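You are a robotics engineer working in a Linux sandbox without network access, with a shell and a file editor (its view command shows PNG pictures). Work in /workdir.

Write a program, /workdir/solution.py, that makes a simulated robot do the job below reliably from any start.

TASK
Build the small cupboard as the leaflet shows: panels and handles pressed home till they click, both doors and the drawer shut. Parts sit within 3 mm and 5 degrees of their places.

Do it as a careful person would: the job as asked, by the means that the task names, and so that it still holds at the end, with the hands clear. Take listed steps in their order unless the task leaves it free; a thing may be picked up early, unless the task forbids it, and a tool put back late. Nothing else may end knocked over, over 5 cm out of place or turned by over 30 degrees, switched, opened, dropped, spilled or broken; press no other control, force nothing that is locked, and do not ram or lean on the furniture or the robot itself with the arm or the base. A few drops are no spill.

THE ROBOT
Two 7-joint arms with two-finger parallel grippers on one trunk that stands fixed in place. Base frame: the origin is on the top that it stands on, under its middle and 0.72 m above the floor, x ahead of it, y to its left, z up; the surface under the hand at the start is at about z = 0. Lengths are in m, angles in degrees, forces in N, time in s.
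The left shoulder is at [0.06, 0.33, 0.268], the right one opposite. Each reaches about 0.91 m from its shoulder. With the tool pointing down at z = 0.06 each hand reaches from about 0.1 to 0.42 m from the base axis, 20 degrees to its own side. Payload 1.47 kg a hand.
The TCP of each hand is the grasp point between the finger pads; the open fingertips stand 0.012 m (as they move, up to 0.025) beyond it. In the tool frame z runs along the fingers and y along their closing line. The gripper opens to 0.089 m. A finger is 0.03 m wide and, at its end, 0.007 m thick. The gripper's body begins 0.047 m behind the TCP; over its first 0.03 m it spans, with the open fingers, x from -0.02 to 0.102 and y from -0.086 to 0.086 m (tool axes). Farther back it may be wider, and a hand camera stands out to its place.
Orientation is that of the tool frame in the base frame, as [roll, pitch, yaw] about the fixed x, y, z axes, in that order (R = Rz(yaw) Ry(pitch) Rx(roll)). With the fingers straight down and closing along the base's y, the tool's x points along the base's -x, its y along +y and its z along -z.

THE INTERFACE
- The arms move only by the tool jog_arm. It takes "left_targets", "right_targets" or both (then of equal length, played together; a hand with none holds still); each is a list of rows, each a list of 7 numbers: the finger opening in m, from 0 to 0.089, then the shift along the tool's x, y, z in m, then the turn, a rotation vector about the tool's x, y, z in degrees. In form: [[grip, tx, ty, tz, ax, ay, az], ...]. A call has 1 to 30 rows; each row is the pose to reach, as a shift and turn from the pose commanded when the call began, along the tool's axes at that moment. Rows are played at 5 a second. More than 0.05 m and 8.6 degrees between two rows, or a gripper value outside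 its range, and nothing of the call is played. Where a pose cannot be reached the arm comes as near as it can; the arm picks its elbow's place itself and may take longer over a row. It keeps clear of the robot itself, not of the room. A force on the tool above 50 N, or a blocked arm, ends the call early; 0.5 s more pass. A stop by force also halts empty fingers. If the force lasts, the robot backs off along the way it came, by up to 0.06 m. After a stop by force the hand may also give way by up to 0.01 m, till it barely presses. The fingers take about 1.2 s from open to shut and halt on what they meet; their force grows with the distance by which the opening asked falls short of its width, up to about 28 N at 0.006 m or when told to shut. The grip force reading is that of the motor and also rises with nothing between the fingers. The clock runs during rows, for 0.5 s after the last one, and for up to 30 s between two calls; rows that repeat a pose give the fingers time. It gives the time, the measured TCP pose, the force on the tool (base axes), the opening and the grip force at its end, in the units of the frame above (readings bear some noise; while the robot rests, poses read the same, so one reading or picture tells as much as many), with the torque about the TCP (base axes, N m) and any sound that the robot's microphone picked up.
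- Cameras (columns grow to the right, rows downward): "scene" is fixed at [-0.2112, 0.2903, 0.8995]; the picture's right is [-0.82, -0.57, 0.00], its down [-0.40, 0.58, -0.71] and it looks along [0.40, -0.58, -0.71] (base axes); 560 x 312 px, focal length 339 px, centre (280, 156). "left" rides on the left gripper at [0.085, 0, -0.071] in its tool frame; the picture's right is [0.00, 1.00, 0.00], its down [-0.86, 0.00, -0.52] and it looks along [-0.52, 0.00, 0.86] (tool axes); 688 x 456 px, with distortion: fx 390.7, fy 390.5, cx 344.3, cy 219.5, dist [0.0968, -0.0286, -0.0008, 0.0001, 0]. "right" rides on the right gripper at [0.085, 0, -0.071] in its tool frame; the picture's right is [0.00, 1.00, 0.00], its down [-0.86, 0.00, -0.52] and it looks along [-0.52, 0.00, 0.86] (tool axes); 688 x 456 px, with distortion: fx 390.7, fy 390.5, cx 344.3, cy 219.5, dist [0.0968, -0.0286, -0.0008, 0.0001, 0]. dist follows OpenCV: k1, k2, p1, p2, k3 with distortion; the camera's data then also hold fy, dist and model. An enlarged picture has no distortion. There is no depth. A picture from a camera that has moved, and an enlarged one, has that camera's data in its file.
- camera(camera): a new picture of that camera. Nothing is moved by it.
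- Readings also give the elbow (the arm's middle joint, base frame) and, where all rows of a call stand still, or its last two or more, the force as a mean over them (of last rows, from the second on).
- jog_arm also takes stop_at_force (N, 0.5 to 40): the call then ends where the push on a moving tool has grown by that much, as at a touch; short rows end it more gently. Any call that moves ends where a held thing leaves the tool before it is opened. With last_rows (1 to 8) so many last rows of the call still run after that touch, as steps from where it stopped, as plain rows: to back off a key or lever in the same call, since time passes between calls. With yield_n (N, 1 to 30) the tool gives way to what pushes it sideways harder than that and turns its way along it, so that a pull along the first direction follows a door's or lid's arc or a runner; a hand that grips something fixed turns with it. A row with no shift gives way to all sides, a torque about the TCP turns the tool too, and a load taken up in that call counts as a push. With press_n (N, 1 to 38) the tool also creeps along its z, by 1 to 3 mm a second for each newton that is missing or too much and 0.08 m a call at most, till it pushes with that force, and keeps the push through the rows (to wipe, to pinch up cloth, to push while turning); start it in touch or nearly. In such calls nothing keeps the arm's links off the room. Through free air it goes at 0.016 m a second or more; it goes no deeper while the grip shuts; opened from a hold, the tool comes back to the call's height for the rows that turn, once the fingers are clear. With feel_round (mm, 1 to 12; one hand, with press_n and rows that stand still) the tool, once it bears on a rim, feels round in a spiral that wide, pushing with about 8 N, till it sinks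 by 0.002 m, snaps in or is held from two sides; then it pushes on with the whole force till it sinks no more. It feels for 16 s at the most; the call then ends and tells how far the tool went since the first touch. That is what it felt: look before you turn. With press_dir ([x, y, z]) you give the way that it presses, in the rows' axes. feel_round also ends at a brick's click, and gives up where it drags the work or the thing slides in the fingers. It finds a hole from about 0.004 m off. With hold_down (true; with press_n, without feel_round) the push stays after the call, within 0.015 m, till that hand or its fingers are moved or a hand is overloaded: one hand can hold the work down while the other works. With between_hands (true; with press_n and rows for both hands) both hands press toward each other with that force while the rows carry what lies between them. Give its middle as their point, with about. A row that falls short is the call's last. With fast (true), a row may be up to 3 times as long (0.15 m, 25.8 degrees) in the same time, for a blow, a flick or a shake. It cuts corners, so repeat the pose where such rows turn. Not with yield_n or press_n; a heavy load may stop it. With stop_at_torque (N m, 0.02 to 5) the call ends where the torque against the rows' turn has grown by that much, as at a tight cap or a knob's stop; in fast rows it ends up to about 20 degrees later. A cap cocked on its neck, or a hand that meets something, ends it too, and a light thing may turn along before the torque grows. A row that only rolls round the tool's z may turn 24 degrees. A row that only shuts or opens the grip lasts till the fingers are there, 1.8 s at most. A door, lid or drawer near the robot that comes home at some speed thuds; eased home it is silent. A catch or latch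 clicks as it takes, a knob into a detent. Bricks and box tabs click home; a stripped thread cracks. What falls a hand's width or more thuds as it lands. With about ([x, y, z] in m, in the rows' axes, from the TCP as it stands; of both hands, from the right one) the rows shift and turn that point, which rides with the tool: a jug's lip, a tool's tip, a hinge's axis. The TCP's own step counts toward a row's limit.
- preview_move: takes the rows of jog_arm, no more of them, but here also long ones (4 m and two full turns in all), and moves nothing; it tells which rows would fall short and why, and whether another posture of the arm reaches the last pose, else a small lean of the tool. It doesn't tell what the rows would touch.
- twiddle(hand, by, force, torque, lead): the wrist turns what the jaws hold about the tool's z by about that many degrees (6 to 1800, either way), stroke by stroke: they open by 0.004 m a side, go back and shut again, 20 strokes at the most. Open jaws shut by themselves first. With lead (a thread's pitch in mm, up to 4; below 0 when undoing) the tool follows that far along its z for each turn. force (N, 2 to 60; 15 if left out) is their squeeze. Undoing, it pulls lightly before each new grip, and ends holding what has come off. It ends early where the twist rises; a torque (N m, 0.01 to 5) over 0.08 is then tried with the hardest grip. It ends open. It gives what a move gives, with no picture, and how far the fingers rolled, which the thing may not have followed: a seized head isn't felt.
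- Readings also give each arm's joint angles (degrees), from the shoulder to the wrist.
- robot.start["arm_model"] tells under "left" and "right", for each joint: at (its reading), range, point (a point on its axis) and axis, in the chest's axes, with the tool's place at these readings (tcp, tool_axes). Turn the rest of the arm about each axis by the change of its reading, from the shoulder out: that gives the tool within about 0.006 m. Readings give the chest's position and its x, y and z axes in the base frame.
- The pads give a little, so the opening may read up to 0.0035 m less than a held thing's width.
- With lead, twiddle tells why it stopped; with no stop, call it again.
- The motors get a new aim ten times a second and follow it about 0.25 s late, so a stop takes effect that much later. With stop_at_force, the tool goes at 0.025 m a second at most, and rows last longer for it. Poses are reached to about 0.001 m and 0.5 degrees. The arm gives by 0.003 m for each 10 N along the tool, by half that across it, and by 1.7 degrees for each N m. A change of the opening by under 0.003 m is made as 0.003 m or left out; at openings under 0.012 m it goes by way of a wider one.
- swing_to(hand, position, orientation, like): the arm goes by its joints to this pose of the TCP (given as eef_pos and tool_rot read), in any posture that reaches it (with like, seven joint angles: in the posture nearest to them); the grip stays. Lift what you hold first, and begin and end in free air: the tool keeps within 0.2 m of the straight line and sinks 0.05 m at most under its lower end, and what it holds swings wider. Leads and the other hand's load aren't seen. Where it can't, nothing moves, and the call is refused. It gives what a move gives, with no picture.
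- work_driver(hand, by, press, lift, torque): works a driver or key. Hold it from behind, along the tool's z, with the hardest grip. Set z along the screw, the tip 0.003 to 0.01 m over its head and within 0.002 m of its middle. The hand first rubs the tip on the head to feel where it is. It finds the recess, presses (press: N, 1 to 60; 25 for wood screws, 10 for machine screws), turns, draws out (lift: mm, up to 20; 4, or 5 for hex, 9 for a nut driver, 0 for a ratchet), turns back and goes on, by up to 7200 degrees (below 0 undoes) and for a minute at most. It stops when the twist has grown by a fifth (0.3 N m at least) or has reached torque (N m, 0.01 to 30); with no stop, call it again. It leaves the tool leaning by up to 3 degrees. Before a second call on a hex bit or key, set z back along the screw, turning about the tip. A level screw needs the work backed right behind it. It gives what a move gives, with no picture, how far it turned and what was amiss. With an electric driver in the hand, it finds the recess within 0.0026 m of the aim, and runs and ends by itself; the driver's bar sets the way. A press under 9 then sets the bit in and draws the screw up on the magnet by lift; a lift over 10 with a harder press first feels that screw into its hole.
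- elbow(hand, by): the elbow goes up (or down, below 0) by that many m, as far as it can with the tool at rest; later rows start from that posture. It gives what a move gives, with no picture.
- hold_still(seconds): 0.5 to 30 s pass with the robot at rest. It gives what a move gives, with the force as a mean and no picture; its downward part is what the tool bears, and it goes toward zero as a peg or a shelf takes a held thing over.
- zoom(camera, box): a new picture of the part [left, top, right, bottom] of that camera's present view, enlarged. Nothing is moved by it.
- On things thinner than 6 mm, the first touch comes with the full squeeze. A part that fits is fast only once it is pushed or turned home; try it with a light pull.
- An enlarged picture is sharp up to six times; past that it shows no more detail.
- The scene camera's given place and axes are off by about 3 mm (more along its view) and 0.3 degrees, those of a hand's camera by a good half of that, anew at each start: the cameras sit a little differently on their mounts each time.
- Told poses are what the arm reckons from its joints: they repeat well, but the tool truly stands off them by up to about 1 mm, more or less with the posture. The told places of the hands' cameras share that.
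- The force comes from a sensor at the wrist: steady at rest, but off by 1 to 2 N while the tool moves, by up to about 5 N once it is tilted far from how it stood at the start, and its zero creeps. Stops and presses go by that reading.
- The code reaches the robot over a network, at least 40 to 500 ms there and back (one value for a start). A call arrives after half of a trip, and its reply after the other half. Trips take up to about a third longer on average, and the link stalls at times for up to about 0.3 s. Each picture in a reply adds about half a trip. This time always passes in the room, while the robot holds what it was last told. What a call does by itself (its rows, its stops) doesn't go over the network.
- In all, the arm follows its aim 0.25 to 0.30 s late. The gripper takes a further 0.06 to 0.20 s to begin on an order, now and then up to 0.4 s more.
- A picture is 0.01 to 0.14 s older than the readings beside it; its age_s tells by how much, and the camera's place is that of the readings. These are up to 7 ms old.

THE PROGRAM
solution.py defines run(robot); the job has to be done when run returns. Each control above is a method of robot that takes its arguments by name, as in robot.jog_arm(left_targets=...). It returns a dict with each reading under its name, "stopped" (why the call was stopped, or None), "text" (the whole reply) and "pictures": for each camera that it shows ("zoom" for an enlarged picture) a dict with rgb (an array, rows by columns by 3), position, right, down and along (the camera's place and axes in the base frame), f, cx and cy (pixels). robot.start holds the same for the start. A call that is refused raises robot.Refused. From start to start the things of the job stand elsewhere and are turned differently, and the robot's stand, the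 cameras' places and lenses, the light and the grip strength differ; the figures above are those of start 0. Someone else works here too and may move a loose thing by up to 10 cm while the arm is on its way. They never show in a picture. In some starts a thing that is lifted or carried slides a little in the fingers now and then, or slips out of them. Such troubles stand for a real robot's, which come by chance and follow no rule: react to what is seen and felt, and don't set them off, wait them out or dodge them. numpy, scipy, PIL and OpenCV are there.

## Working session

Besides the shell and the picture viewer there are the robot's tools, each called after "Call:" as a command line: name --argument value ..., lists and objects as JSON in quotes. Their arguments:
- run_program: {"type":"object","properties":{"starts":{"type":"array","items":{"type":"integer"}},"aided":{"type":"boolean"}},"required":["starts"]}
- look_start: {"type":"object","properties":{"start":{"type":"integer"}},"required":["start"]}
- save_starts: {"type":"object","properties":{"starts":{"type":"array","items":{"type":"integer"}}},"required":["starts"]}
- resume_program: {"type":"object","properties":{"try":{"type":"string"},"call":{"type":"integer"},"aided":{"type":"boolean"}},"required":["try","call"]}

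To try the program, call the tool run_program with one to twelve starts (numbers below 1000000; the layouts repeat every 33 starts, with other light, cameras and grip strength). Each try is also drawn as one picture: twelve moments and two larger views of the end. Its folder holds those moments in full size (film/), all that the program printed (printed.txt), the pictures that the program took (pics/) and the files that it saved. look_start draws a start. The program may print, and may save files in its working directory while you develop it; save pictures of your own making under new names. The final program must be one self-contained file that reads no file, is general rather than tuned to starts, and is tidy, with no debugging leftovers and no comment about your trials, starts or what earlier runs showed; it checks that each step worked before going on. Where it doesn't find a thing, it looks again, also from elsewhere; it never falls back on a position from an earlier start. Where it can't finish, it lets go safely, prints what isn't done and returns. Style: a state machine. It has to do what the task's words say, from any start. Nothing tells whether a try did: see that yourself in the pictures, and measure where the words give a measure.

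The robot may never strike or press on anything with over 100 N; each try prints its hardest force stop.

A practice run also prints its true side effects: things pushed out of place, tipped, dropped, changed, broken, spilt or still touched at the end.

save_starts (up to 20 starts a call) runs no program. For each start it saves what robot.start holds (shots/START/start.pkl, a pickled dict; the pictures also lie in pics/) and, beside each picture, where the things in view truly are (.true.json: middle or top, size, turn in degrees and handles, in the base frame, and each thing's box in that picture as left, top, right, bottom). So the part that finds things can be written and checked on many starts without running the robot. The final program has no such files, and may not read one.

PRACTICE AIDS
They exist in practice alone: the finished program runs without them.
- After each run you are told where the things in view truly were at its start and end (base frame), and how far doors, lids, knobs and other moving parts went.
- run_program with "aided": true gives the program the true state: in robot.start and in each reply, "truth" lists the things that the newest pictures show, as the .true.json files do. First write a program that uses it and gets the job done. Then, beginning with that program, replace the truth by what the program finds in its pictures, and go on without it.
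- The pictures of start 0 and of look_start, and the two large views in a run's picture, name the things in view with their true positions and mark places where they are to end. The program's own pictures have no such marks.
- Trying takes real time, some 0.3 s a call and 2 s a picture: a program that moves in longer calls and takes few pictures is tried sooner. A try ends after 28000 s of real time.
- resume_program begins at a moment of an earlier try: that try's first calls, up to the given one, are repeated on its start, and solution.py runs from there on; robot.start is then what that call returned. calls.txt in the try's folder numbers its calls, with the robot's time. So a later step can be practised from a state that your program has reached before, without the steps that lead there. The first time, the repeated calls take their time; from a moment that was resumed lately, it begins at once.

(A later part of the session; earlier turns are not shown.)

```bash
cd /workdir; sed -n 1,280p src/09_build.py
```

```text
# ---------------------------------------------------------------- handling the parts

ENTERED = 4.5 * MM
AROUND = sorted(product(np.arange(-2, 3) * 1.8, np.arange(-2, 3) * 1.6), key=np.linalg.norm)
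HARDEST = 46


class Hands(Planner):
    """Takes, puts down and presses."""

    def take(self, move):
        """Looks at the thing from behind its grasp, grips it, and lifts it clear or has the other hand let go."""
        thing, arm, grasp, giver = move.thing, move.arm, move.grasp, self.other(move.arm)
        self.spread(arm, grasp.opening)
        for _ in range(2):
            expected = thing.pose
            self.approach(arm, thing, grasp, move.taking)
            if not self.observe(thing, arm, 0.35 if thing.seen_by else SEEN) and not giver.presenting:
                thing.lost, self.insert.lost = True, thing.pocket is not None
                raise Trouble(f"the {thing.kind.name} is not where it was")
            if gap(expected, thing.pose)[0] < 6 * MM:
                break
        tool, thing.seen_by = thing.pose @ grasp.tool, None
        above = thing.corners[:, 2].max() + 8 * MM - lowest(moved(arm.hand(), tool))
        near = tool @ shift(z=-np.clip(above / max(-tool[2, 2], 0.5), 0.015, 0.05))
        if clearance(moved(arm.hand(), [near, tool]), self.obstacles(arm, [thing])) < -1.5 * MM:
            raise Trouble(f"the {thing.kind.name} has to be taken in another way")
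        arm.settle(near)
        if arm.feel(frame((arm.aim - near)[:3, 3]) @ tool, 4, 4 * MM) and gap(arm.pose, tool)[0] > 2.5 * MM:
            arm.slide(near)
            raise Trouble(f"something is in the way of the fingers at the {thing.kind.name}")
        arm.grip(0)
        if abs(arm.width - grasp.width) > 3 * MM:
            arm.grip(grasp.opening)
            arm.slide(near)
            raise Trouble(f"the fingers missed the {thing.kind.name}")
        off = inverse(arm.pose) @ tool
        seat = shift(off[0, 3], 0, off[2, 3]) @ turn("y", np.degrees(rotation_vector(off)[1])) @ inverse(grasp.tool)
        arm.load = Load(thing, grasp, seat, None if giver.presenting else thing.pose)
        if giver.presenting:
            self.let_go(giver)
        elif thing is self.cupboard:
            arm.slide(LOW[0] @ arm.aim, 2 * MM)
        else:
            way, thing.pocket = UP if thing.pocket is None else thing.pose[:3, 2], None
            arm.slide(frame(way * 0.035) @ arm.aim, 8 * MM)

    def approach(self, arm, thing, grasp, joints):
        """Goes to where the camera sees the thing well: backed off from the grasp, and beside a thin thing."""
        tool, hand = thing.pose @ grasp.tool, arm.hand()
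        size = np.ptp(apply(inverse(tool), thing.corners)[:, :2], axis=0)
        obstacles = self.obstacles(arm, planning=True)
        aside = np.sign(self.insert.pose[:3, 1] @ tool[:3, 1]) * 0.06 * (size[1] < 0.025 < size[0] / 2)
        for back, side in product((0.085 + 0.7 * size.min(), 0.085, 0.05), (-aside, aside, 0)):
            pose = tool @ shift(0, side, -back)
            chain = self.follow(arm, [tool, tool @ shift(z=-back / 2), pose], hand, obstacles, joints)
            if chain and clearance(moved(hand, pose), obstacles) > (5 * MM if side else 0):
                return self.travel(arm, pose, chain[-1])
        raise Trouble(f"the {arm.side} arm cannot get at the {thing.kind.name}")

    def look_across(self, arm):
        """Has the other camera measure how far the load has slid between the fingers."""
        load, thing, other = arm.load, arm.load.thing, self.other(arm)
        middle, obstacles, hand = thing.middle, self.obstacles(other), hand_solids(WIDE)
        screens, offers = np.vstack([arm.links(arm.joints), MAST, *[each.solids for each in self.standing()]]), []
        for azimuth, tilt, distance in product(range(0, 360, 15), (70, 55), (0.27, 0.36, 0.48)):
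            vantage = looking(middle, distance, azimuth, tilt)
            eye = (vantage @ CAMERA)[:3, 3]
            facing = abs(unit(eye - middle) @ arm.pose[:3, 1])
            if (facing > 0.4 and distances(np.linspace(middle, eye, 12)[2:], screens).min() > 0.035
                    and clearance(moved(hand, vantage), obstacles) > 0.03
                    and (chain := self.follow(other, [vantage], hand, obstacles))):
                offers.append((strain(chain[0]) + distance - 4 * facing, vantage, chain[0]))
        self.spread(other, WIDE)
        for _, vantage, joints in sorted(offers, key=by_merit)[:6]:
            with suppress(Trouble):
                self.travel(other, vantage, joints, alone=False)
                break
        else:
            return
        self.observe(thing, other)
        seat = inverse(arm.pose) @ thing.pose
        seat = shift(y=(load.seat - seat)[1, 3]) @ seat
        if np.abs(apply(seat - load.seat, thing.kind.shape.corners)).max() > 2.5 * MM:
            load.seat = seat
        self.park(other)

    def lower(self, arm, goal, shifts):
        """Lets the load sink to the goal, shifted this way and that till it gets there. Gives what the
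        force read before the touch, or None."""
        for x, y in shifts:
            arm.settle(arm.holding(mm(z=14) @ goal @ mm(x, y)))
            rest, arm.heard = arm.force, ""
            for force in (3.5, 6, 8):
                touched = arm.feel(shift(z=-arm.height(goal) - 5 * MM) @ arm.aim, force)
                if not touched or not 2.5 * MM < arm.height(goal) < 6.5 * MM:
                    break
            if touched and (arm.height(goal) < ENTERED or "snap" in arm.heard):
                return rest
            if not touched:
                break
        arm.slide(mm(z=14 - arm.height(goal) / MM) @ arm.aim)
        return None

    def sound(self, arm, ledge):
        """Lowers the load onto a ledge, to learn how far it has slid down between the fingers."""
        above = mm(z=6) @ ledge
        if arm.feel(arm.holding(above), 3, 4 * MM) or arm.feel(arm.holding(mm(z=-4) @ ledge), 2.5):
            slid = arm.height(ledge)
            if MM < slid < 0.04:
                arm.load.seat = inverse(arm.pose) @ shift(z=-slid) @ arm.pose @ arm.load.seat
        arm.slide(arm.holding(above) if arm.height(above) < 0 else mm(z=6) @ arm.aim)

    def let_go(self, arm):
        """Opens the fingers and backs off."""
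        load, arm.load, arm.presenting = arm.load, None, False
        load.thing.seen_by = None
        arm.grip(load.grasp.opening)
        arm.slide(arm.aim @ mm(z=-50), 10 * MM)

    def put_down(self, arm, goal, joints=None):
        """Sets the load down on the table, in a pocket or on the cupboard."""
        thing = arm.load.thing
        pocket = self.pocket_at(thing.kind, goal)
        if thing is self.cupboard:
            arm.slide(arm.holding(LOW[0] @ goal), 8 * MM)
        else:
            self.travel(arm, arm.holding(mm(z=60) @ goal @ mm(y=0 if pocket is None else 9)), joints)
        if pocket is not None:
            goal = self.insert.pose @ pocket
            for shifts in (AROUND[:9], AROUND):
                self.sound(arm, goal @ mm(0, 9, 10.4) @ shift(z=-thing.kind.shape.bounds[0, 2]))
                arm.slide(arm.holding(mm(z=24) @ goal))
                if not arm.feel(arm.holding(mm(z=14) @ goal), 4) and self.lower(arm, goal, shifts) is not None:
                    break
                arm.slide(arm.holding(mm(z=140) @ goal), 0.015)
                self.look_across(arm)
            else:
                raise Trouble(f"the {thing.kind.name} does not go into its pocket")
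        elif thing is self.cupboard or not arm.feel(arm.holding(mm(z=14) @ goal), 4, 4 * MM):
            arm.feel(arm.holding(mm(z=-4) @ goal), 2.5)
        thing.pose, thing.pocket = shift(*(arm.pose @ arm.load.seat - goal)[:2, 3]) @ goal, pocket
        self.let_go(arm)

    def lay_aside(self, arm):
        """Lets the load go on bare table, as low as the grasp allows; failing that, on what is under it."""
        thing, kind, obstacles = arm.load.thing, arm.load.thing.kind, self.obstacles(arm, planning=True)
        hand = np.vstack([hand_solids(arm.load.grasp.opening), arm.hand()[HAND_SIZE:]])
        rests = [turn("x", tilt) @ turn("z", yaw) @ rest @ twin for tilt, yaw, rest, twin in product(
            (0, 45, 65, 90), (0, 90, 180, 270), kind.rests() if thing is not self.cupboard else (), kind.twins)]
        rests = [shift(z=MM - lowest(moved(hand, arm.holding(rest)))) @ rest for rest in rests]
        rests.sort(key=lambda rest: apply(rest, kind.shape.middle)[2] + 3 * lowest(moved(kind.shape.solids, rest)))
        for rest, spot, yaw in product(rests[:10], self.clearings(thing), range(0, 360, 45)):
            tools = [arm.holding(mm(z=z) @ kind.laid(rest, spot, yaw)) for z in (60, 0)]
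            if clearance(moved(hand, tools), obstacles) > 0 and (chain := self.follow(arm, tools, hand, obstacles)):
                with suppress(Trouble):
                    self.travel(arm, tools[0], chain[0])
                break
        arm.feel(shift(z=-lowest(moved(hand, arm.aim)) - 4 * MM) @ arm.aim, 3, 3 * MM)
        thing.lost = True
        self.let_go(arm)

    def press(self, arm, most, rest):
        """Pushes down ever harder till it clicks, keeps the push straight, and eases it again. `rest` is
        what the force read before the touch."""
        start = arm.pose
        for force in np.linspace(most / 5, most, 5):
            goal = frame(-arm.give((UP * force - arm.force + rest) * [0.5, 0.5, 1])) @ arm.aim
            if "snap" in arm.heard or gap(arm.pose, start)[0] > 0.015 or not arm.jog(line(arm.aim, goal, MM) + [goal]):
                break
        arm.jog([frame(arm.give(arm.force - rest)) @ arm.aim] * 2)
        return "snap" in arm.heard

    def point_at(self, thing, spot, way, run=0.0, leans=(0,), heading=None):
        """Brings the shut fingers of a hand 12 mm before a spot that is to be touched along `way` and moved
        by `run`, and gives that arm. The hand leans about the x axis of the cupboard, or of `heading`."""
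        hand, offers = hand_solids(0), []
        tip = apply(shift(z=fingertips(0)), corners_of(np.array([[-16, -7, 0], [16, 7, 0]]) * MM))
        heading = frame(rotation=self.cupboard.pose[:3, :3]) if heading is None else heading
        for arm, lean, yaw in product(self.arms, leans, (0, 90, 180, 270)):
            tool = heading @ turn("x", lean) @ turn("z", yaw) @ DOWN
            ends = apply(tool, tip)
            tool[:3, 3] = spot - ends[ends @ way > np.max(ends @ way) - MM].mean(0)
            poses = [frame(ahead) @ tool for ahead in (-12 * MM * way, -4 * MM * way, run - 2 * MM * way)]
            obstacles = self.obstacles(arm, [thing], planning=True)
            room = min(clearance(moved(hand, poses), obstacles), clearance(moved(hand, poses[:2]), thing.solids))
            if room > MM and (chain := self.follow(arm, poses, hand, obstacles)):
                effort = strain(chain[0]) + np.abs(chain[0] - arm.joints).max() / 200
                offers.append((effort + (arm is not self.cupboard.seen_by), arm, poses[0], chain[0]))
        if not offers:
            return None
        _, arm, start, joints = min(offers, key=by_merit)
        self.spread(arm, 0)
        self.travel(arm, start, joints)
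        arm.settle(start)
        return arm


# ---------------------------------------------------------------- the state machine

PATIENCE = 12


class Builder(Hands):
    """Each state is a method that does its part of the work and gives the next state."""

    def __init__(self, robot):
        super().__init__(robot)
        self.steps, self.done = steps_of_leaflet(), []
        self.surveyed, self.checked = False, True
        self.part = self.move = self.twin = self.placed = None
        self.troubles, self.misses = Counter(), 0

    def run(self):
        state = self.choose
        while state:
            try:
                state = state()
            except (Trouble, Slip) as trouble:
                print(f"Trouble: {trouble}.")
                self.troubles[len(self.done)] += trouble.weight
                if self.move:
                    self.failures[self.move.thing, self.move.arm, self.move.grasp] += 1
                state = self.recover if self.troubles[len(self.done)] < PATIENCE else None
        self.finish()

    @property
    def step(self):
        return self.steps[0]

    def seat(self, offset=np.eye(4)):
        """Where the part is to go, moved by `offset` in the cupboard's axes."""
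        return self.cupboard.pose @ offset @ self.step.seat @ self.twin

    def choose(self):
        if not self.surveyed:
            return self.look_around
        if any(thing.lost for thing in self.things):
            return self.search
        if self.placed:
            return self.press_home if self.step.push else self.shut
        if not self.checked:
            return self.check
        if not self.steps:
            return None
        seat = (self.cupboard.pose @ self.step.seat)[:3, 3]
        self.part = min([thing for thing in self.things if thing.kind is self.step.kind],
                        key=lambda thing: (thing.pocket is not None, np.linalg.norm(thing.middle - seat)))
        if move := self.plan(self.part, self.step):
            self.move = move
        return self.measure if move else self.rescue

    def rescue(self):
        """Takes a part that lies badly by whatever grasp fits, and lays it on bare table."""
        part, others, offers = self.part, self.blockers(self.part), []
        if part.pocket is not None:
            raise Impasse(f"no hand can bring the {part.kind.name} to its seat")
        if any(self.scoops(part)):
            return self.upend
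        downward = [grasp for grasp in spare_grasps(part.kind) if (part.pose @ grasp.tool)[2, 2] < 0]
        for (arm, grasp), (cost, joints) in self.holds(part, part.pose, among=downward).items():
            room = clearance(moved(hand_solids(grasp.opening), part.pose @ grasp.tool @ BACKING), others, 6 * MM)
            cost += 2 * self.failures[part, arm, grasp] - 0.5 * room / MM
            offers.append((cost, Move(part, arm, grasp, joints, None, None, cost)))
        if not offers:
            return self.drag
        self.move = min(offers, key=by_merit)[1]
        self.take(self.move)
        self.lay_aside(self.move.arm)
        raise Trouble(f"the {part.kind.name} lay so badly that it had to be laid out anew")

    def upend(self):
        """Stands a board that lies upside down on its far edge: one finger goes under the near edge and lifts
        it, till the hand can pinch the board and turn it up."""
        part = self.part
        _, arm, yaw, grasp, joints, (hover, under, *way) = min(self.scoops(part), key=by_merit)
        self.failures[part, arm, yaw] += 1
        self.spread(arm, WIDE)
        self.travel(arm, hover, joints)
        part.lost = True
```

```bash
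cd /workdir; sed -n 281,545p src/09_build.py
```

```text
        arm.feel(shift(z=-lowest(moved(arm.hand(), hover)) - 4 * MM) @ hover, 2.5)
        level = shift(z=lowest(moved(arm.hand(), arm.pose)))
        arm.trace([level @ shift(z=(under - hover)[2, 3]) @ hover, level @ under, level @ way[0]], 2.5 * MM)
        arm.grip(0)
        if abs(arm.width - grasp.width) > 3 * MM:
            arm.slide(arm.aim @ mm(z=-30))
            raise Trouble(f"the fingers missed the {part.kind.name}")
        arm.load = Load(part, grasp, inverse(grasp.tool), None)
        arm.trace(way, 6 * MM)
        arm.feel(mm(z=-25) @ arm.aim, 2.5)
        self.let_go(arm)
        raise Trouble(f"the {part.kind.name} lay upside down")

    def drag(self):
        """Pulls a part that no hand can take to where one can, with shut fingers on its top."""
        part, shape = self.part, self.part.kind.shape
        tops = apply(part.pose, shape.skin[shape.normal @ part.pose[2, :3] > 0.5])
        spot = max(tops, key=lambda top: 2.5 * top[2] - np.linalg.norm((top - part.middle)[:2]))
        for _, run, heading in sorted(self.runs(part), key=by_merit):
            if arm := self.point_at(part, spot, -UP, run, (0, 20, 40), heading):
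                part.lost = True
                if arm.feel(mm(z=-17) @ arm.aim, 2.5):
                    arm.slide(mm(z=-1.8) @ arm.aim)
                    arm.feel(frame(run) @ arm.aim, 12, 4 * MM)
                arm.slide(mm(z=20) @ arm.aim)
                part.pose = frame(run) @ part.pose
                raise Trouble(f"the {part.kind.name} lay where no hand could take it")
        raise Impasse(f"no hand can bring the {part.kind.name} to its seat")

    def look_around(self):
        if missing := self.survey(self.troubles[0] % 4):
            raise Trouble("not found: " + ", ".join(missing))
        self.surveyed = True
        return self.choose

    def search(self):
        self.cupboard.seen_by = self.insert.seen_by = None
        self.checked = not self.done
        for thing in self.things:
            if thing.lost:
                self.find(thing)
        return self.choose

    def measure(self):
        """Has the hand that is to carry the part measure where it comes from and where it goes."""
        move, last = self.move, self.move.then or self.move
        for arm in (self.other(move.arm), move.arm):
            if not arm.lens.calibrated:
                self.calibrate(arm)
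        racking = self.pocket_at(move.thing.kind, last.goal) is not None
        for base, arm in ((self.insert, last.arm if racking else move.thing.pocket is not None and move.arm),
                          (self.cupboard, last.final and last.arm)):
            if arm and base.seen_by is not arm:
                vantages = self.vantages(base, [arm]) or self.vantages(base)
                if vantages and base.seen_by is not vantages[0][0]:
                    self.inspect(base, vantages)
                    return self.choose
        return self.fetch

    def fetch(self):
        move = self.move
        turned = inverse(self.cupboard.pose @ self.step.seat) @ move.goal
        self.twin, self.misses = min(move.thing.kind.twins, key=lambda twin: gap(twin, turned)[1]), 0
        self.take(move)
        return self.present if move.then else self.bring if move.final else self.lay_over

    def present(self):
        """Holds the part out for the other hand to take."""
        arm = self.move.arm
        self.travel(arm, arm.holding(self.move.goal), self.move.putting)
        arm.presenting, self.move = True, self.move.then
        return self.fetch

    def lay_over(self):
        self.put_down(self.move.arm, self.move.goal, self.move.putting)
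        return self.choose

    def bring(self):
        arm, step = self.move.arm, self.step
        self.travel(arm, arm.holding(self.seat(step.way[0])), self.move.putting)
        if step.ledge is not None:
            self.sound(arm, self.seat(step.ledge))
        if arm.feel(arm.holding(self.seat(step.way[-1])), 5, 5 * MM):
            return self.realign
        return {CLIP: self.fit_clip, DRAWER: self.slide_drawer}.get(step.kind, self.insert_part)

    def realign(self):
        """After a miss: backs the part out, and measures anew how it is held and where it is to go."""
        arm = self.move.arm
        self.misses += 1
        back = self.seat(self.step.way[0])[:3, 3] - (arm.pose @ arm.load.seat)[:3, 3]
        for share in ([1, 1, 0], [0, 0, 1]) if self.step.kind is DRAWER else ([0, 0, 1], [1, 1, 0]):
            arm.slide(frame(back * share) @ arm.aim, 0.015)
        self.cupboard.seen_by = None
        if self.misses > (2 if self.step.kind in RACKED else 1):
            raise Trouble(f"the {self.step.kind.name} does not go into its seat")
        self.travel(arm, mm(z=max(0, 130 - self.step.way[0][2, 3] / MM)) @ arm.aim, arm.joints)
        self.look_across(arm)
        if self.step.kind not in (*BOARDS, DRAWER):     # these hide the cupboard from the hand's own camera
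            self.inspect(self.cupboard, self.vantages(self.cupboard, [arm]) or self.vantages(self.cupboard))
        return self.bring

    def insert_part(self):
        arm, step = self.move.arm, self.step
        rest = self.lower(arm, self.seat(), AROUND if self.misses else AROUND[:13])
        if rest is None:
            return self.realign
        clicked = step.push and self.press(arm, step.push, rest)
        return self.release if clicked or arm.height(self.seat()) < 3.5 * MM else self.realign

    def fit_clip(self):
        """The clip goes in tipped, till its low end meets the notch's end, and is then brought level."""
        arm, step = self.move.arm, self.step
        side = np.sign(step.seat[0, 3])
        pivot = step.seat @ mm(18 * side, 0, 13)

        def tipped(x, y, z, angle=8):
            return arm.holding(self.seat(mm(x * side, y, z) @ pivot @ turn("y", angle * side) @ inverse(pivot)))

        for y in (0, 1.3, -1.3, 2.6, -2.6):
            arm.settle(tipped(-4, y, 20))
            rest, arm.heard = arm.force, ""
            if not arm.feel(tipped(-4, y, 2.5), 3):
                break
        else:
            return self.realign
        for x in (0, 2, -2):
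            rows = ((-2.5, 8), (-1, 8), (0.3, 8), (1.5, 8), (1.5, 6), (1.5, 4), (1, 2), (0.5, 0), (0, 0), (0, 0))
            arm.jog([tipped(x + ahead, y, 2.5, angle) for ahead, angle in rows], stop_at_force=8)
            arm.feel(tipped(x, y, -2, 0), 4)
            if arm.height(self.seat()) < 3.5 * MM:
                self.press(arm, step.push, rest)
                return self.release
            arm.trace([tipped(x, y, 7, 0), tipped(-4, y, 7), tipped(-4, y, 2.5)], 3 * MM)
        return self.realign

    def slide_drawer(self):
        """The drawer's back passes between shelf and top, and then between the sides. Where it catches,
        force and torque tell on which side."""
        arm, cupboard, aside = self.move.arm, self.cupboard.pose, np.zeros(3)
        depth = DRAWER.shape.bounds[1, 1]

        def back():
            return apply(inverse(cupboard) @ arm.pose @ arm.load.seat, (0, depth, 0.026))

        def with_back_at(y):
            return arm.holding(self.seat(frame(aside) @ shift(0, y - depth - self.step.seat[1, 3], 1.5 * MM)))

        y = -0.062
        for _ in range(14):
            arm.settle(with_back_at(y - 3 * MM))
            force, torque = arm.force, arm.torque
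            if not arm.nudge(with_back_at(max(y + 8 * MM, -0.036))):
                break
            lever = arm.pose[:3, 3] - apply(cupboard, back())
            push = (arm.force - force) @ cupboard[:3, :3]
            x, _, z = np.cross(Y, (arm.torque - torque + np.cross(lever, arm.force - force)) @ cupboard[:3, :3]) / -push[1]
            y = back()[1]
            arm.slide(with_back_at(y - 3 * MM))
            aside += MM * (1.3 * np.sign(x) * X if y > -0.051 and abs(x) > 0.045 else Z * (2 if z > -0.01 else -1.5))
        else:
            return self.realign
        arm.nudge(with_back_at((self.step.short @ self.step.seat)[1, 3] + depth), 5 * MM, 2)
        return self.release if back()[1] > -0.02 else self.realign

    def release(self):
        arm, step = self.move.arm, self.step
        self.placed = arm.load.thing
        self.placed.pose = arm.pose @ arm.load.seat if step.kind is DRAWER else self.cupboard.pose @ step.seat
        if "snap" in arm.heard and step.push or step.kind in DOORS:
            self.count_in()
        self.let_go(arm)
        return self.choose

    def press_home(self):
        """Presses with shut fingers on a part that has not clicked in the hand."""
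        for spot in self.step.spots:
            if arm := self.point_at(self.placed, apply(self.placed.pose, np.array(spot) * MM), -UP):
                rest, arm.heard = arm.force, ""
                if arm.feel(mm(z=-20) @ arm.aim, 4):
                    self.press(arm, HARDEST, rest)
                if "snap" in arm.heard:
                    self.count_in()
                arm.slide(mm(z=15) @ arm.aim)
                if not self.placed:
                    return self.choose
        self.placed.lost, self.placed = True, None
        raise Trouble(f"the {self.step.kind.name} does not click")

    def shut(self):
        """Pushes a door or the drawer to."""
        step, part, way = self.step, self.placed, self.cupboard.pose[:3, 1]
        step.pokes += 1
        for spot in np.roll(step.spots, step.pokes // 2, 0) * MM:
            run = apply(self.cupboard.pose @ step.seat - part.pose, spot) @ way
            solid = distances(spot[None], part.kind.shape.solids).min() < 4 * MM
            if arm := solid and self.point_at(part, apply(part.pose, spot), way, run * way, (0, 12, 25, 45, 65)):
                if not arm.nudge(frame(way * (12 * MM + run - 4 * MM)) @ arm.aim, 6 * MM, 2):
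                    arm.nudge(frame(way * (4 + 2 * step.pokes + 4 * (step.kind is DRAWER)) * MM) @ arm.aim)
                arm.slide(frame(-way * 0.015) @ arm.aim, 2 * MM)
                break
        self.count_in()
        return self.choose

    def count_in(self):
        """Books the placed part as one of the cupboard's."""
        print(f"The {self.step.kind.name} is in.")
        self.things.remove(self.placed)
        self.done.append(self.steps.pop(0))
        self.cupboard.kind, self.placed, self.checked = assembly(self.done), None, False

    def check(self):
        """Looks where the cupboard stands, and after work on its front whether doors and drawer are shut."""
        cupboard, arm, last = self.cupboard, self.move.arm, self.done[-1].kind
        front = last in (*DOORS, CLIP, DRAWER) and (self.vantages(cupboard, [arm], sides=FRONT)
                                                    or self.vantages(cupboard, sides=FRONT))
        view = self.inspect(cupboard, front or self.vantages(cupboard, [arm]) or self.vantages(cupboard))
        for step in [step for step in self.done if front and not step.push]:
            group = [step] + [other for other in self.done if other.kind is CLIP and gap(other.seat, step.seat)[0] < 0.09
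                              and step.kind in DOORS]
            kind = Kind(step.kind.name, joined([(each.kind, inverse(step.seat) @ each.seat) for each in group], 3))
            rest, seat = assembly([other for other in self.done if other not in group]), cupboard.pose @ step.seat
            others = np.vstack([self.blockers(cupboard), moved(rest.shape.solids, cupboard.pose)])
            freedom = (0.03, 1, 0.03, 0, 0, 0) if step.kind is DRAWER else (0.03, 0.03, 0.03, 0, 0, 1.5)
            merit, pose = locate(kind.shape, seat, [view], others, freedom, seat @ mm(37 * np.sign(step.seat[0, 3])))
            ajar = step.spots[0][1] * MM - apply(inverse(seat) @ pose, np.array(step.spots[0]) * MM)[1]
            gone = merit < 0.4 and len(group) == 1
            if gone or merit > 0.55 and ajar > (2 + 0.7 * step.pokes) * MM:
                self.things.append(Thing(step.kind if gone else kind, pose, lost=gone))
                self.placed, cupboard.kind = None if gone else self.things[-1], rest
                self.done.remove(step)
                self.steps.insert(0, step)
                raise Trouble(f"the {step.kind.name} " + ("is not in its seat" if gone else "stands ajar"))
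        self.checked = True
        return self.choose

    def recover(self):
        """Puts back what a hand holds, or lays it aside if that has failed."""
        self.left.presenting = self.right.presenting = False
        for arm in self.arms:
            if arm.load and arm.load.origin is None:
                self.lay_aside(arm)
            elif arm.load:
                origin, arm.load.origin = arm.load.origin, None
                self.put_down(arm, origin)
        return self.choose

    def finish(self):
        self.left.presenting = self.right.presenting = False
        for action, arm in product((self.lay_aside, self.park), self.arms):
            with suppress(Trouble, Slip):
                if arm.load or action == self.park:
                    action(arm)
        if self.steps:
            print("Not done:", ", ".join(step.kind.name for step in self.steps))
        else:
            print("The cupboard is built." if self.checked else "The cupboard is built, but could not be looked over.")


def run(robot):
    Builder(robot).run()
```

```bash
cd /workdir; cat src/05_vision.py
```

```text
# ---------------------------------------------------------------- pictures and edge fitting

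CONTRASTS = np.array([[0.1, 0.1, 0.1], [-0.5, 0.5, 0], [0, -0.5, 0.5]]).T


class View:
    """An enlarged picture with its camera. `blind` marks where the robot itself is in the way."""

    def __init__(self, picture, lens, fingers, others):
        self.rgb = np.asarray(picture["rgb"])
        self.told = frame(picture["position"], np.array([picture[k] for k in ("right", "down", "along")]).T)
        self.focal = picture["f"]
        self.centre = np.array([picture["cx"], picture["cy"]]) - 0.5
        self.size = np.array(self.rgb.shape[1::-1])
        self.lens = lens
        if lens.balance is None:
            black = self.rgb[self.cover(fingers[:4], -1.5 * MM)]
            black = black[black.sum(1) <= np.median(black.sum(1))].mean(0) + 1
            lens.balance = black.mean() / black
        self.image = cv2.GaussianBlur(np.float32(self.rgb * lens.balance), (0, 0), 0.8)
        plain = cv2.medianBlur(np.uint8(np.hypot(*tints(self.image)) < 0.09), 5)
        plain = cv2.dilate(plain, np.ones((9, 9))) > 0
        self.blind = (self.cover(fingers, 2 * MM) & plain) | self.cover(others, 10 * MM)

    @property
    def pose(self):
        return self.told @ twist(self.lens.mount)

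    def project(self, points, pose=None):
        local = apply(inverse(self.pose if pose is None else pose), points)
        return self.centre + self.focal * local[..., :2] / np.maximum(local[..., 2:], 1e-3)

    def on_plane(self, pixels, height):
        """Where the rays through these pixels meet a level plane."""
        pose = self.pose
        rays = np.insert((np.asarray(pixels, float) - self.centre) / self.focal, 2, 1, axis=-1) @ pose[:3, :3].T
        return pose[:3, 3] + rays * (height - pose[2, 3]) / np.minimum(rays[..., 2:], -1e-3)

    def shows(self, points, margin=4):
        """Which points lie within the picture and clear of the robot."""
        pixels = self.project(points)
        inside = np.all((pixels >= margin) & (pixels <= self.size - 1 - margin), axis=-1)
        x, y = np.moveaxis(np.clip(pixels, 0, self.size - 1).astype(int), -1, 0)
        return inside & ~self.blind[y, x]

    def sample(self, image, pixels):
        x, y = np.moveaxis(np.asarray(pixels, np.float32), -1, 0)
        return cv2.remap(image, x, y, cv2.INTER_LINEAR, borderMode=cv2.BORDER_REPLICATE)

    def cover(self, solids, grow=0.0):
        """The pixels that these solids cover."""
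        mask = np.zeros(self.rgb.shape[:2], np.uint8)
        pose, signs = self.pose, corners_of(np.array([[-1] * 3, [1] * 3]))
        for solid in solids:
            corners = solid[:3] + signs * (solid[12:15] + solid[15] + grow) @ solid[3:12].reshape(3, 3)
            if np.all((corners - pose[:3, 3]) @ pose[:3, 2] > 5 * MM):
                cv2.fillConvexPoly(mask, cv2.convexHull(np.int32(self.project(corners, pose))), 1)
        return mask > 0

    def grain(self, point):
        """The size of a pixel at the distance of a point."""
        return np.linalg.norm(point - self.told[:3, 3]) / self.focal


def tints(image):
    """How much greener than red, and how much bluer than green, the pixels are."""
    r, g, b = np.moveaxis(image, -1, 0)
    return (g - r) / (g + r + 8), (b - g) / (b + g + 8)


def likeness(colour, image):
    """From -1 for pixels that are clearly not of a colour to 1 for those that clearly are."""
    green, blue = tints(image)
    if colour == "yellow":
        margin = np.minimum(np.minimum(1.6 * green - blue - 0.09, -0.19 - blue), 0.01 - green)
    elif colour == "pink":
        margin = np.minimum(-0.08 - green, blue)
    elif colour == "grey":
        margin = 0.07 - np.hypot(1.5 * green + 0.02, blue + 0.02)
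    elif colour == "paper":
        return -likeness("wood", image)
    elif colour == "wood":
        margin = np.minimum(np.minimum(-0.015 - green, -0.06 - blue), blue + 0.28)
    else:
        margin = green - 0.025
    return np.clip(margin / 0.025, -1, 1)


def hidden(points, eye, solids, shrink=0.7 * MM, colours=None):
    """Which points lie in or behind these solids, or behind those of their own colour."""
    axes, half = solids[:, 3:12].reshape(-1, 3, 3), solids[:, 12:15] + 0.7 * solids[:, 15:16] - shrink
    start = np.tensordot(points, axes, (1, 2)) - np.einsum("sij,sj->si", axes, solids[:, :3])
    way = np.tensordot(eye - points, axes, (1, 2)) + 1e-12
    middle, span = -start / way, np.abs(half / way)
    near, far = (middle - span).max(2), (middle + span).min(2)
    alike = True if colours is None else colours[:, None] == np.take(COLOURS, solids[:, 16].astype(int))
    return np.any((near < far) & (far > 0) & (near < 1) & alike, axis=1)


def outline(shape, pose, eye, others):
    """The edge points that show from `eye`: their indices, places and outward directions."""
    local_eye = apply(inverse(pose), eye)
    sight = unit(local_eye - shape.point)
    outward = unit(np.cross(shape.tangent, sight))
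    facing_a, facing_b = np.sum(shape.face_a * sight, 1), np.sum(shape.face_b * sight, 1)
    is_box = shape.form == "box"
    outward[is_box & (np.sum(outward * (shape.face_a + shape.face_b), 1) < 0)] *= -1
    shows = np.where(is_box, facing_a * facing_b < 0, (shape.form == "rod") | (facing_a > 0.2))
    k = np.flatnonzero(shows & (np.abs(np.sum(shape.tangent * sight, 1)) < 0.97))
    place = shape.point + outward * shape.radius[:, None]
    beside = place + outward * 1.2 * MM
    inner = hidden((beside + sight)[k], (beside - sight)[k], shape.solids, 0, shape.colour[k])
    k = k[(shape.form[k] == "hole") | ~inner]
    k = k[~hidden(place[k], local_eye, shape.solids) & ~hidden(apply(pose, beside[k]), eye, others)]
    return k, place[k], outward[k]


def find_edges(view, shape, pose, reach, others):
    """Searches across the expected outline, `reach` to either side, for the true one.

    Gives the outline's points, the pixels found for them, the outline's normals in the picture
    (scaled to metres) and the number of points that were looked for.
    """
    eye = view.pose[:3, 3]
    index, place, outward = outline(shape, pose, eye, others)
    world = apply(pose, place)
    keep = view.shows(world)
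    index, place, outward, world = index[keep], place[keep], outward[keep], world[keep]
    if len(index) < 3:
        return place[:0], np.zeros((0, 2)), np.zeros((0, 2)), 0
    pixels = view.project(world)
    along = unit(view.project(apply(pose, place + shape.tangent[index] * 0.1 * MM)) - pixels)
    across = view.project(apply(pose, place + outward * 0.1 * MM)) - pixels
    across = unit(across - along * np.sum(across * along, 1, keepdims=True))
    scale = ((world - eye) @ view.pose[:3, 2]) / view.focal
    half = int(np.ceil(reach / np.median(scale))) + 5
    steps = np.arange(-half, half + 1.0)
    line = pixels[:, None] + across[:, None] * steps[:, None]
    profile = np.mean([view.sample(view.image, line + along[:, None] * t) for t in (-3, -1.5, 0, 1.5, 3)], 0)
    light = uniform_filter1d(profile.mean(2), 9, 1)[:, 1:-1] + 8
    change = np.linalg.norm((profile[:, 2:] - profile[:, :-2]) @ CONTRASTS, axis=2)
    ours = np.zeros(profile.shape[:2], bool)
    for colour in set(shape.colour[index]):
        ours |= (shape.colour[index] == colour)[:, None] & (likeness(colour, profile) > -1)
    ours = np.roll(ours, 3, 1)[:, 1:-1]
    score = change / light * np.where(ours, 1, 0.15) * np.exp(-0.5 * (steps[1:-1] * scale[:, None] / reach) ** 2)
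    score[:, 1:-1] *= (change[:, 1:-1] >= change[:, 2:]) & (change[:, 1:-1] >= change[:, :-2])
    best = 3 + np.argmax(score[:, 3:-3], 1)
    rows = np.arange(len(best))
    before, peak, after = (change[rows, best + k] for k in (-1, 0, 1))
    offset = steps[best + 1] + 0.5 * (before - after) / np.minimum(before - 2 * peak + after, -1e-6)
    good = score[rows, best] > 0.02
    found = pixels + across * offset[:, None]
    return place[good], found[good], (across * scale[:, None])[good], len(index)


ON_TABLE = (1, 1, 0, 0, 0, 1)
FREE = (1, 1, 1, 1, 1, 1)
FINE = (4, 2, 1, 0.6)
WIDER = (12, 7, *FINE)
GOOD = 0.88
STRIDE = np.repeat([20 * MM, np.radians(10)], 3)


def fit(shape, pose, views, others, freedom=ON_TABLE, axes=None, reaches=FINE, start=None, calibrate=False):
    """Moves a shape until its outline lies on the edges in the pictures.

    `freedom` tells how far it may plausibly shift from the pose along and turn about `axes` (level ones
    through its middle, if none are given), 1 standing for 20 mm or 10 degrees. With `calibrate` the
    camera's mount is fitted as well. Gives the pose and the share of the outline that was found.
    """
    axes = frame(apply(pose, shape.middle)) if axes is None else axes
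    spread = STRIDE * freedom
    loose = np.flatnonzero(spread)
    mount = views[0].lens.mount
    mount_spread = np.repeat([1.5 * MM, np.radians(0.2)], 3)
    away = inverse(axes) @ (pose if start is None else start) @ inverse(pose) @ axes
    x = np.r_[np.r_[away[:3, 3], rotation_vector(away)][loose] / spread[loose], mount / mount_spread if calibrate else []]

    def placed(x):
        v = np.zeros(6)
        v[loose] = x[:len(loose)] * spread[loose]
        return axes @ twist(v) @ inverse(axes) @ pose

    def misses(x):
        T = placed(x)
        cameras = [v.told @ twist(x[-6:] * mount_spread) if calibrate else v.pose for v in views]
        return np.concatenate([np.sum((v.project(apply(T, place), camera) - found) * normal, 1)
                               for v, camera, (place, found, normal, _) in zip(views, cameras, edges)])

    def costs(x):
        m = misses(x) / tolerance
        return np.r_[np.sign(m) * np.sqrt(np.log1p(m * m)), 3 * x * min(1, 0.3 * MM / tolerance)]

    for reach in reaches:
        edges = [find_edges(v, shape, placed(x), reach * MM, others) for v in views]
        if sum(len(e[0]) for e in edges) < 8:
            return pose, 0.0
        tolerance = max(0.4 * reach, 0.25) * MM
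        x = x + least_squares(lambda change: costs(x + change), 0 * x, method="lm", max_nfev=25 * len(x),
                              xtol=1e-4, ftol=1e-5).x
        if calibrate:
            mount[:] = x[-6:] * mount_spread
    distance = np.linalg.norm(axes[:3, 3] - views[0].told[:3, 3])
    return placed(x), np.sum(np.abs(misses(x)) < max(reaches[-1] * MM, distance / 350)) / sum(e[3] for e in edges)


def agreement(shape, pose, views, others, plain=1.0):
    """How well the pictures show the shape's colours and dark holes where they should be, from -1 to 1.
    It is scaled by `plain` where only one of several colours would show."""
    seen = {}
    world, solids = apply(pose, shape.skin), np.vstack([moved(shape.solids, pose), others])
    for view in views:
        sight = unit(view.pose[:3, 3] - world)
        k = np.flatnonzero(view.shows(world) & (np.sum(sight @ pose[:3, :3] * shape.normal, 1) > 0.25))
        k = k[~hidden((world + sight * 0.5 * MM)[k], view.pose[:3, 3], solids, 0)]
        for colour in set(shape.skin_colour[k]):
            pixels = view.project(world[k[shape.skin_colour[k] == colour]])[None]
            if colour == "dark":
                around = cv2.medianBlur(view.rgb[..., 1], 2 * int(9 * MM / view.grain(world[0])) + 3)
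                ratio = view.sample(view.rgb[..., 1], pixels) / (view.sample(around, pixels) + 1.0)
                values = np.clip(8 * (0.75 - ratio), -1, 1)
            else:
                values = likeness(colour, view.sample(view.image, pixels))
            seen.setdefault(colour, []).extend(values[0])
    shares = [(np.mean(values), min(len(values), 12)) for values in seen.values()]
    scale = plain if len(seen) == 1 < len(set(shape.skin_colour)) else 1.0
    return scale * np.average([s for s, _ in shares], weights=[n for _, n in shares]) if seen else 0.0


class Overlap:
    """Tells for many poses at once how much of its colours a shape covers in the pictures. Other colours
    count against it, and what the known solids account for counts little."""

    def __init__(self, shape, views, known):
        area = np.cumsum(shape.area * (shape.skin_colour != "dark"))
        k = np.searchsorted(area, np.arange(400) * 0.618034 % 1 * area[-1], "right")
        self.points, self.normals = np.float32(shape.skin[k].T), np.float32(shape.normal[k].T)
        colours, self.layer = np.unique(shape.skin_colour[k], return_inverse=True)
        self.views, self.maps = views, []
        for view in views:
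            alike = np.array([likeness(colour, view.image) for colour in colours])
            for layer, colour in zip(alike, colours):
                theirs = known[np.isin(known[:, 16], [COLOURS.index(colour), COLOURS.index("paper")])]
                layer[view.cover(theirs, 1.5 * MM) & (layer > 0)] *= 0.2
            alike = np.where(alike > 0, alike, np.minimum(alike.max(0), 0)) * ~view.blind
            self.maps.append(np.array([np.pad(cv2.blur(layer, (5, 5)), 1) for layer in alike]))

    @staticmethod
    def pixels(view, x, y, depth):
        return tuple(np.clip(view.centre[k] + 1.5 + view.focal * p / depth, 0, view.size[k] + 1).astype(int)
                     for k, p in ((1, y), (0, x)))

    def at(self, points):
        """How much the pictures speak for any of the colours at these points."""
        local = [apply(inverse(view.pose), points).T for view in self.views]
        return sum(maps.max(0)[self.pixels(view, x, y, np.maximum(z, 0.01))]
                   for view, maps, (x, y, z) in zip(self.views, self.maps, local))

    def __call__(self, poses):
        total = 0
        for view, maps in zip(self.views, self.maps):
            local = np.float32(inverse(view.pose) @ poses)[:, :3]
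            points = local[..., :3] @ self.points + local[..., 3:]
            depth = np.maximum(points[:, 2], 0.01)
            facing = np.maximum(-np.sum(local[..., :3] @ self.normals * points, 1), 0) / depth
            total += np.mean(facing * maps[(self.layer, *self.pixels(view, points[:, 0], points[:, 1], depth))], 1)
        return total


def posed(shape, middles, rotations):
    """The poses that put a shape's middle at these points, turned in these ways."""
    poses = np.tile(np.eye(4), (len(rotations), 1, 1))
    poses[:, :3, :3], poses[:, :3, 3] = rotations, middles - rotations @ shape.middle
    return poses


def hunt(shape, poses, overlap, freedom, axes=None, keep=3):
    """Shakes poses about, ever more gently, and gives the few that end up with the best overlap."""
    random, R = np.random.default_rng(0), np.eye(3) if axes is None else axes[:3, :3]
    poses = np.array(poses)
    scores = overlap(poses)
    for scale in np.geomspace(1, 0.05, 14):
        best = np.argsort(-scores)[:max(keep, min(int(0.7 * len(poses)), 200))]
        poses = poses[best]
        tries = np.repeat(poses, max(6, 120 // len(poses)), 0)
        steps = scale * STRIDE * freedom * random.normal(size=(len(tries), 6)) * (random.random((len(tries), 6)) < 0.6)
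        spins = Rotation.from_rotvec(steps[:, 3:] @ R.T)
        middles = tries[:, :3] @ np.r_[shape.middle, 1]
        pivots = middles if axes is None else axes[:3, 3]
        middles = pivots + spins.apply(middles - pivots) + steps[:, :3] @ R.T
        tries = posed(shape, middles, spins.as_matrix() @ tries[:, :3, :3]).reshape(len(poses), -1, 4, 4)
        tries = np.concatenate([poses[:, None], tries], 1)
        results = overlap(tries.reshape(-1, 4, 4)).reshape(len(poses), -1)
        poses, scores = tries[np.arange(len(poses)), results.argmax(1)], results.max(1)
    return list(poses[np.argsort(-scores)[:keep]])


def by_merit(pair):
    return pair[0]


def judged(shape, pose, views, others, *arguments):
    """A fitted pose and its merit, which is 1 where the outline and the colours match all over. Of two
    poses that look alike, the upright one is the likelier; none lies within another thing."""
    pose, share = fit(shape, pose, views, others, *arguments)
    taken = distances(apply(pose, shape.solids[:1, :3]), others).min() <= 0
    return (2 * share + agreement(shape, pose, views, others)) / 3 + 0.04 * min(pose[2, 2], 0) - taken, pose


def locate(shape, guess, views, others, freedom=ON_TABLE, axes=None):
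    """The merit and the pose of the best match of a shape that should be near the guess."""
    best = judged(shape, guess, views, others, freedom, axes)
    if best[0] < GOOD:
        rough = hunt(shape, [guess] * 8, Overlap(shape, views, others), freedom, axes)
        for reaches, start in product((WIDER, FINE), (rough[0], guess, rough[-1])):
            merit, pose = judged(shape, guess, views, others, freedom, axes, reaches, start)
            best = (merit, pose) if merit > best[0] + 0.02 else best
            if best[0] > GOOD:
                break
    return best


def seek(shape, near, radius, views, others, upright=False):
    """The merit and the pose of the best match of a shape around a point, however it lies or leans."""
    random, best, known = np.random.default_rng(0), (-np.inf, None), grown(others, 3 * MM)
    turns = turn("z", np.arange(4) * 90)[:, :3, :3] if upright else Rotation.create_group("O").as_matrix()
    freedom = np.array(ON_TABLE if upright else FREE) * [*[min(1, np.ptp(shape.bounds) / 0.1)] * 3, 2, 2, 2]
    for _ in range(4):
        overlap = Overlap(shape, views, known)
        points = near + random.normal(size=(60000, 3)) * radius / 2
        points[:, 2] = shape.middle[2] if upright else 0.25 * random.random(len(points)) ** 3
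        points = points[np.argsort(-overlap.at(points) - 0.3 * len(views) * random.random(len(points)))[:400]]
        spins = turn("z", random.uniform(0, 90, 2000))[:, :3, :3] @ random.choice(turns, 2000)
        rough = hunt(shape, posed(shape, np.tile(points, (5, 1)), spins), overlap, freedom)[0]
        twins = posed(shape, apply(rough, shape.middle), rough[:3, :3] @ turns)
        for start in hunt(shape, twins, overlap, 0.4 * freedom, keep=8):
            if apply(start, shape.corners)[:, 2].min() > -0.03:
                found = judged(shape, start, views, others, freedom, None, WIDER if upright else WIDER[1:])
                best = max(best, found, key=by_merit)
        if best[0] > 0.75:
            break
        known = np.vstack([known, grown(moved(shape.solids, rough), 0.02)])
    return best


def pinpoint(shape, guess, radius, views, others, upright):
    """The better of the matches at a guess and around it. What stays upright has hardly turned far."""
    there = locate(shape, guess, views, others, ON_TABLE if upright else FREE)
    elsewhere = seek(shape, apply(guess, shape.middle), radius, views, others, upright)
    return elsewhere if elsewhere[0] > there[0] + 0.1 * upright else there


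def lying(kind, near, views, others):
    """The merit and the pose of the best match of a part that lies on the table near a point."""
    overlap, starts = Overlap(kind.shape, views, others), []
    freedom = np.array(ON_TABLE) * [0.5, 0.5, 0, 0, 0, 1.5]
    for rest, sector in product(kind.rests(0.03), range(0, 360, 60)):
        starts += hunt(kind.shape, [kind.laid(rest, near, sector + yaw) for yaw in (0, 20, 40)], overlap, freedom, keep=1)
    likeliest = np.argsort(-overlap(np.array(starts)))[:20]
    return max((judged(kind.shape, starts[k], views, others) for k in likeliest), key=by_merit)


def ground(low, high, cell):
    """A grid of points on the table."""
    x, y = np.meshgrid(*[np.arange(a, b + cell / 2, cell) for a, b in zip(low, high)])
    return np.dstack([x, y, 0 * x])


def evidence(views, colour, points, known=()):
    """How far the pictures speak for a colour at a grid of points, leaving out what the known solids cover."""
    total = weight = np.zeros(points.shape[:2], np.float32)
    for view in views:
        usable = np.pad(~(view.blind | view.cover(known, 2 * MM))[1:-1, 1:-1], 1).astype(np.float32)
        pixels = view.project(points)
        counts = view.sample(usable, pixels)
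        total, weight = total + counts * view.sample(likeness(colour, view.image), pixels), weight + counts
    return total / np.maximum(weight, 1)


def search(shape, rest, views, region, known=(), count=3):
    """The places within a convex region of the table where the colours in the pictures best match the
    shape as seen from above, each with its score."""
    solids = moved(shape.solids, rest)
    extent = apply(rest, shape.extent)
    middle, height = (extent.min(0) + extent.max(0)) / 2 * [1, 1, 0], extent[:, 2].max()
    radius = np.linalg.norm((extent - middle)[:, :2], axis=1).max()
    cell = np.clip(radius / 20, 2.5 * MM, 8 * MM)
    half = np.ones(2) * (int(radius / cell) + 5) * cell
    patch, table = ground(-half, half, cell), ground(region.min(0) - radius, region.max(0) + radius, cell)
    top, colours = np.zeros(patch.shape[:2]), np.full(patch.shape[:2], "", object)
    names = np.array([p.colour for p in shape.pieces if p.form != "hole"], object)
    for z in np.linspace(0, height, 25)[1:] - 0.5 * MM:
        apart = distances((patch + middle + z * UP).reshape(-1, 3), solids).reshape(*top.shape, -1)
        inside = apart.min(2) < max(0.5 * MM, height / 100)
        top[inside], colours[inside] = np.ceil(z / height * 6) * height / 6, names[apart.argmin(2)][inside]
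    seen = cache(lambda colour, z: evidence(views, colour, table + z * UP, known))
    layers, main = [], names[0]
    for colour in set(colours[top > 0]):
        share = (colours == colour) / (np.sum(colours == colour) + 30)
        layers += [(seen(colour, z), share * (top == z)) for z in set(top[colours == colour])]
    away = cv2.distanceTransform(np.uint8(top == 0), cv2.DIST_L2, 3)
    ring = (away > 1) & (away < 4)
    layers.append((-np.minimum(seen(main, 0.0), seen(main, np.median(top[top > 0]))), ring / ring.sum()))
    weight = sum(kernel.sum() for _, kernel in layers)
    yaws = np.arange(0, 360, 10 if radius < 0.06 else 5)
    scores = np.zeros((len(yaws), *table.shape[:2]), np.float32)
    for (k, yaw), (image, kernel) in product(enumerate(yaws), layers):
        spin = cv2.getRotationMatrix2D((len(patch) // 2,) * 2, -float(yaw), 1)
        scores[k] += cv2.filter2D(image, -1, cv2.warpAffine(np.float32(kernel / weight), spin, kernel.shape),
                                  borderType=cv2.BORDER_CONSTANT)
    scores[:, np.max(np.insert(table[..., :2], 2, 1, axis=2) @ ConvexHull(region).equations.T, 2) > 0] = -1
    result = []
    for _ in range(count):
        k, i, j = np.unravel_index(np.argmax(scores), scores.shape)
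        result.append((scores[k, i, j], flat(*table[i, j, :2], yaws[k]) @ frame(-middle) @ rest))
        near = np.linalg.norm(table - table[i, j], axis=2) < 0.6 * radius
        scores[np.abs(wrap(yaws - yaws[k]))[:, None, None] * near < 45 * near] = -1
    return result
```

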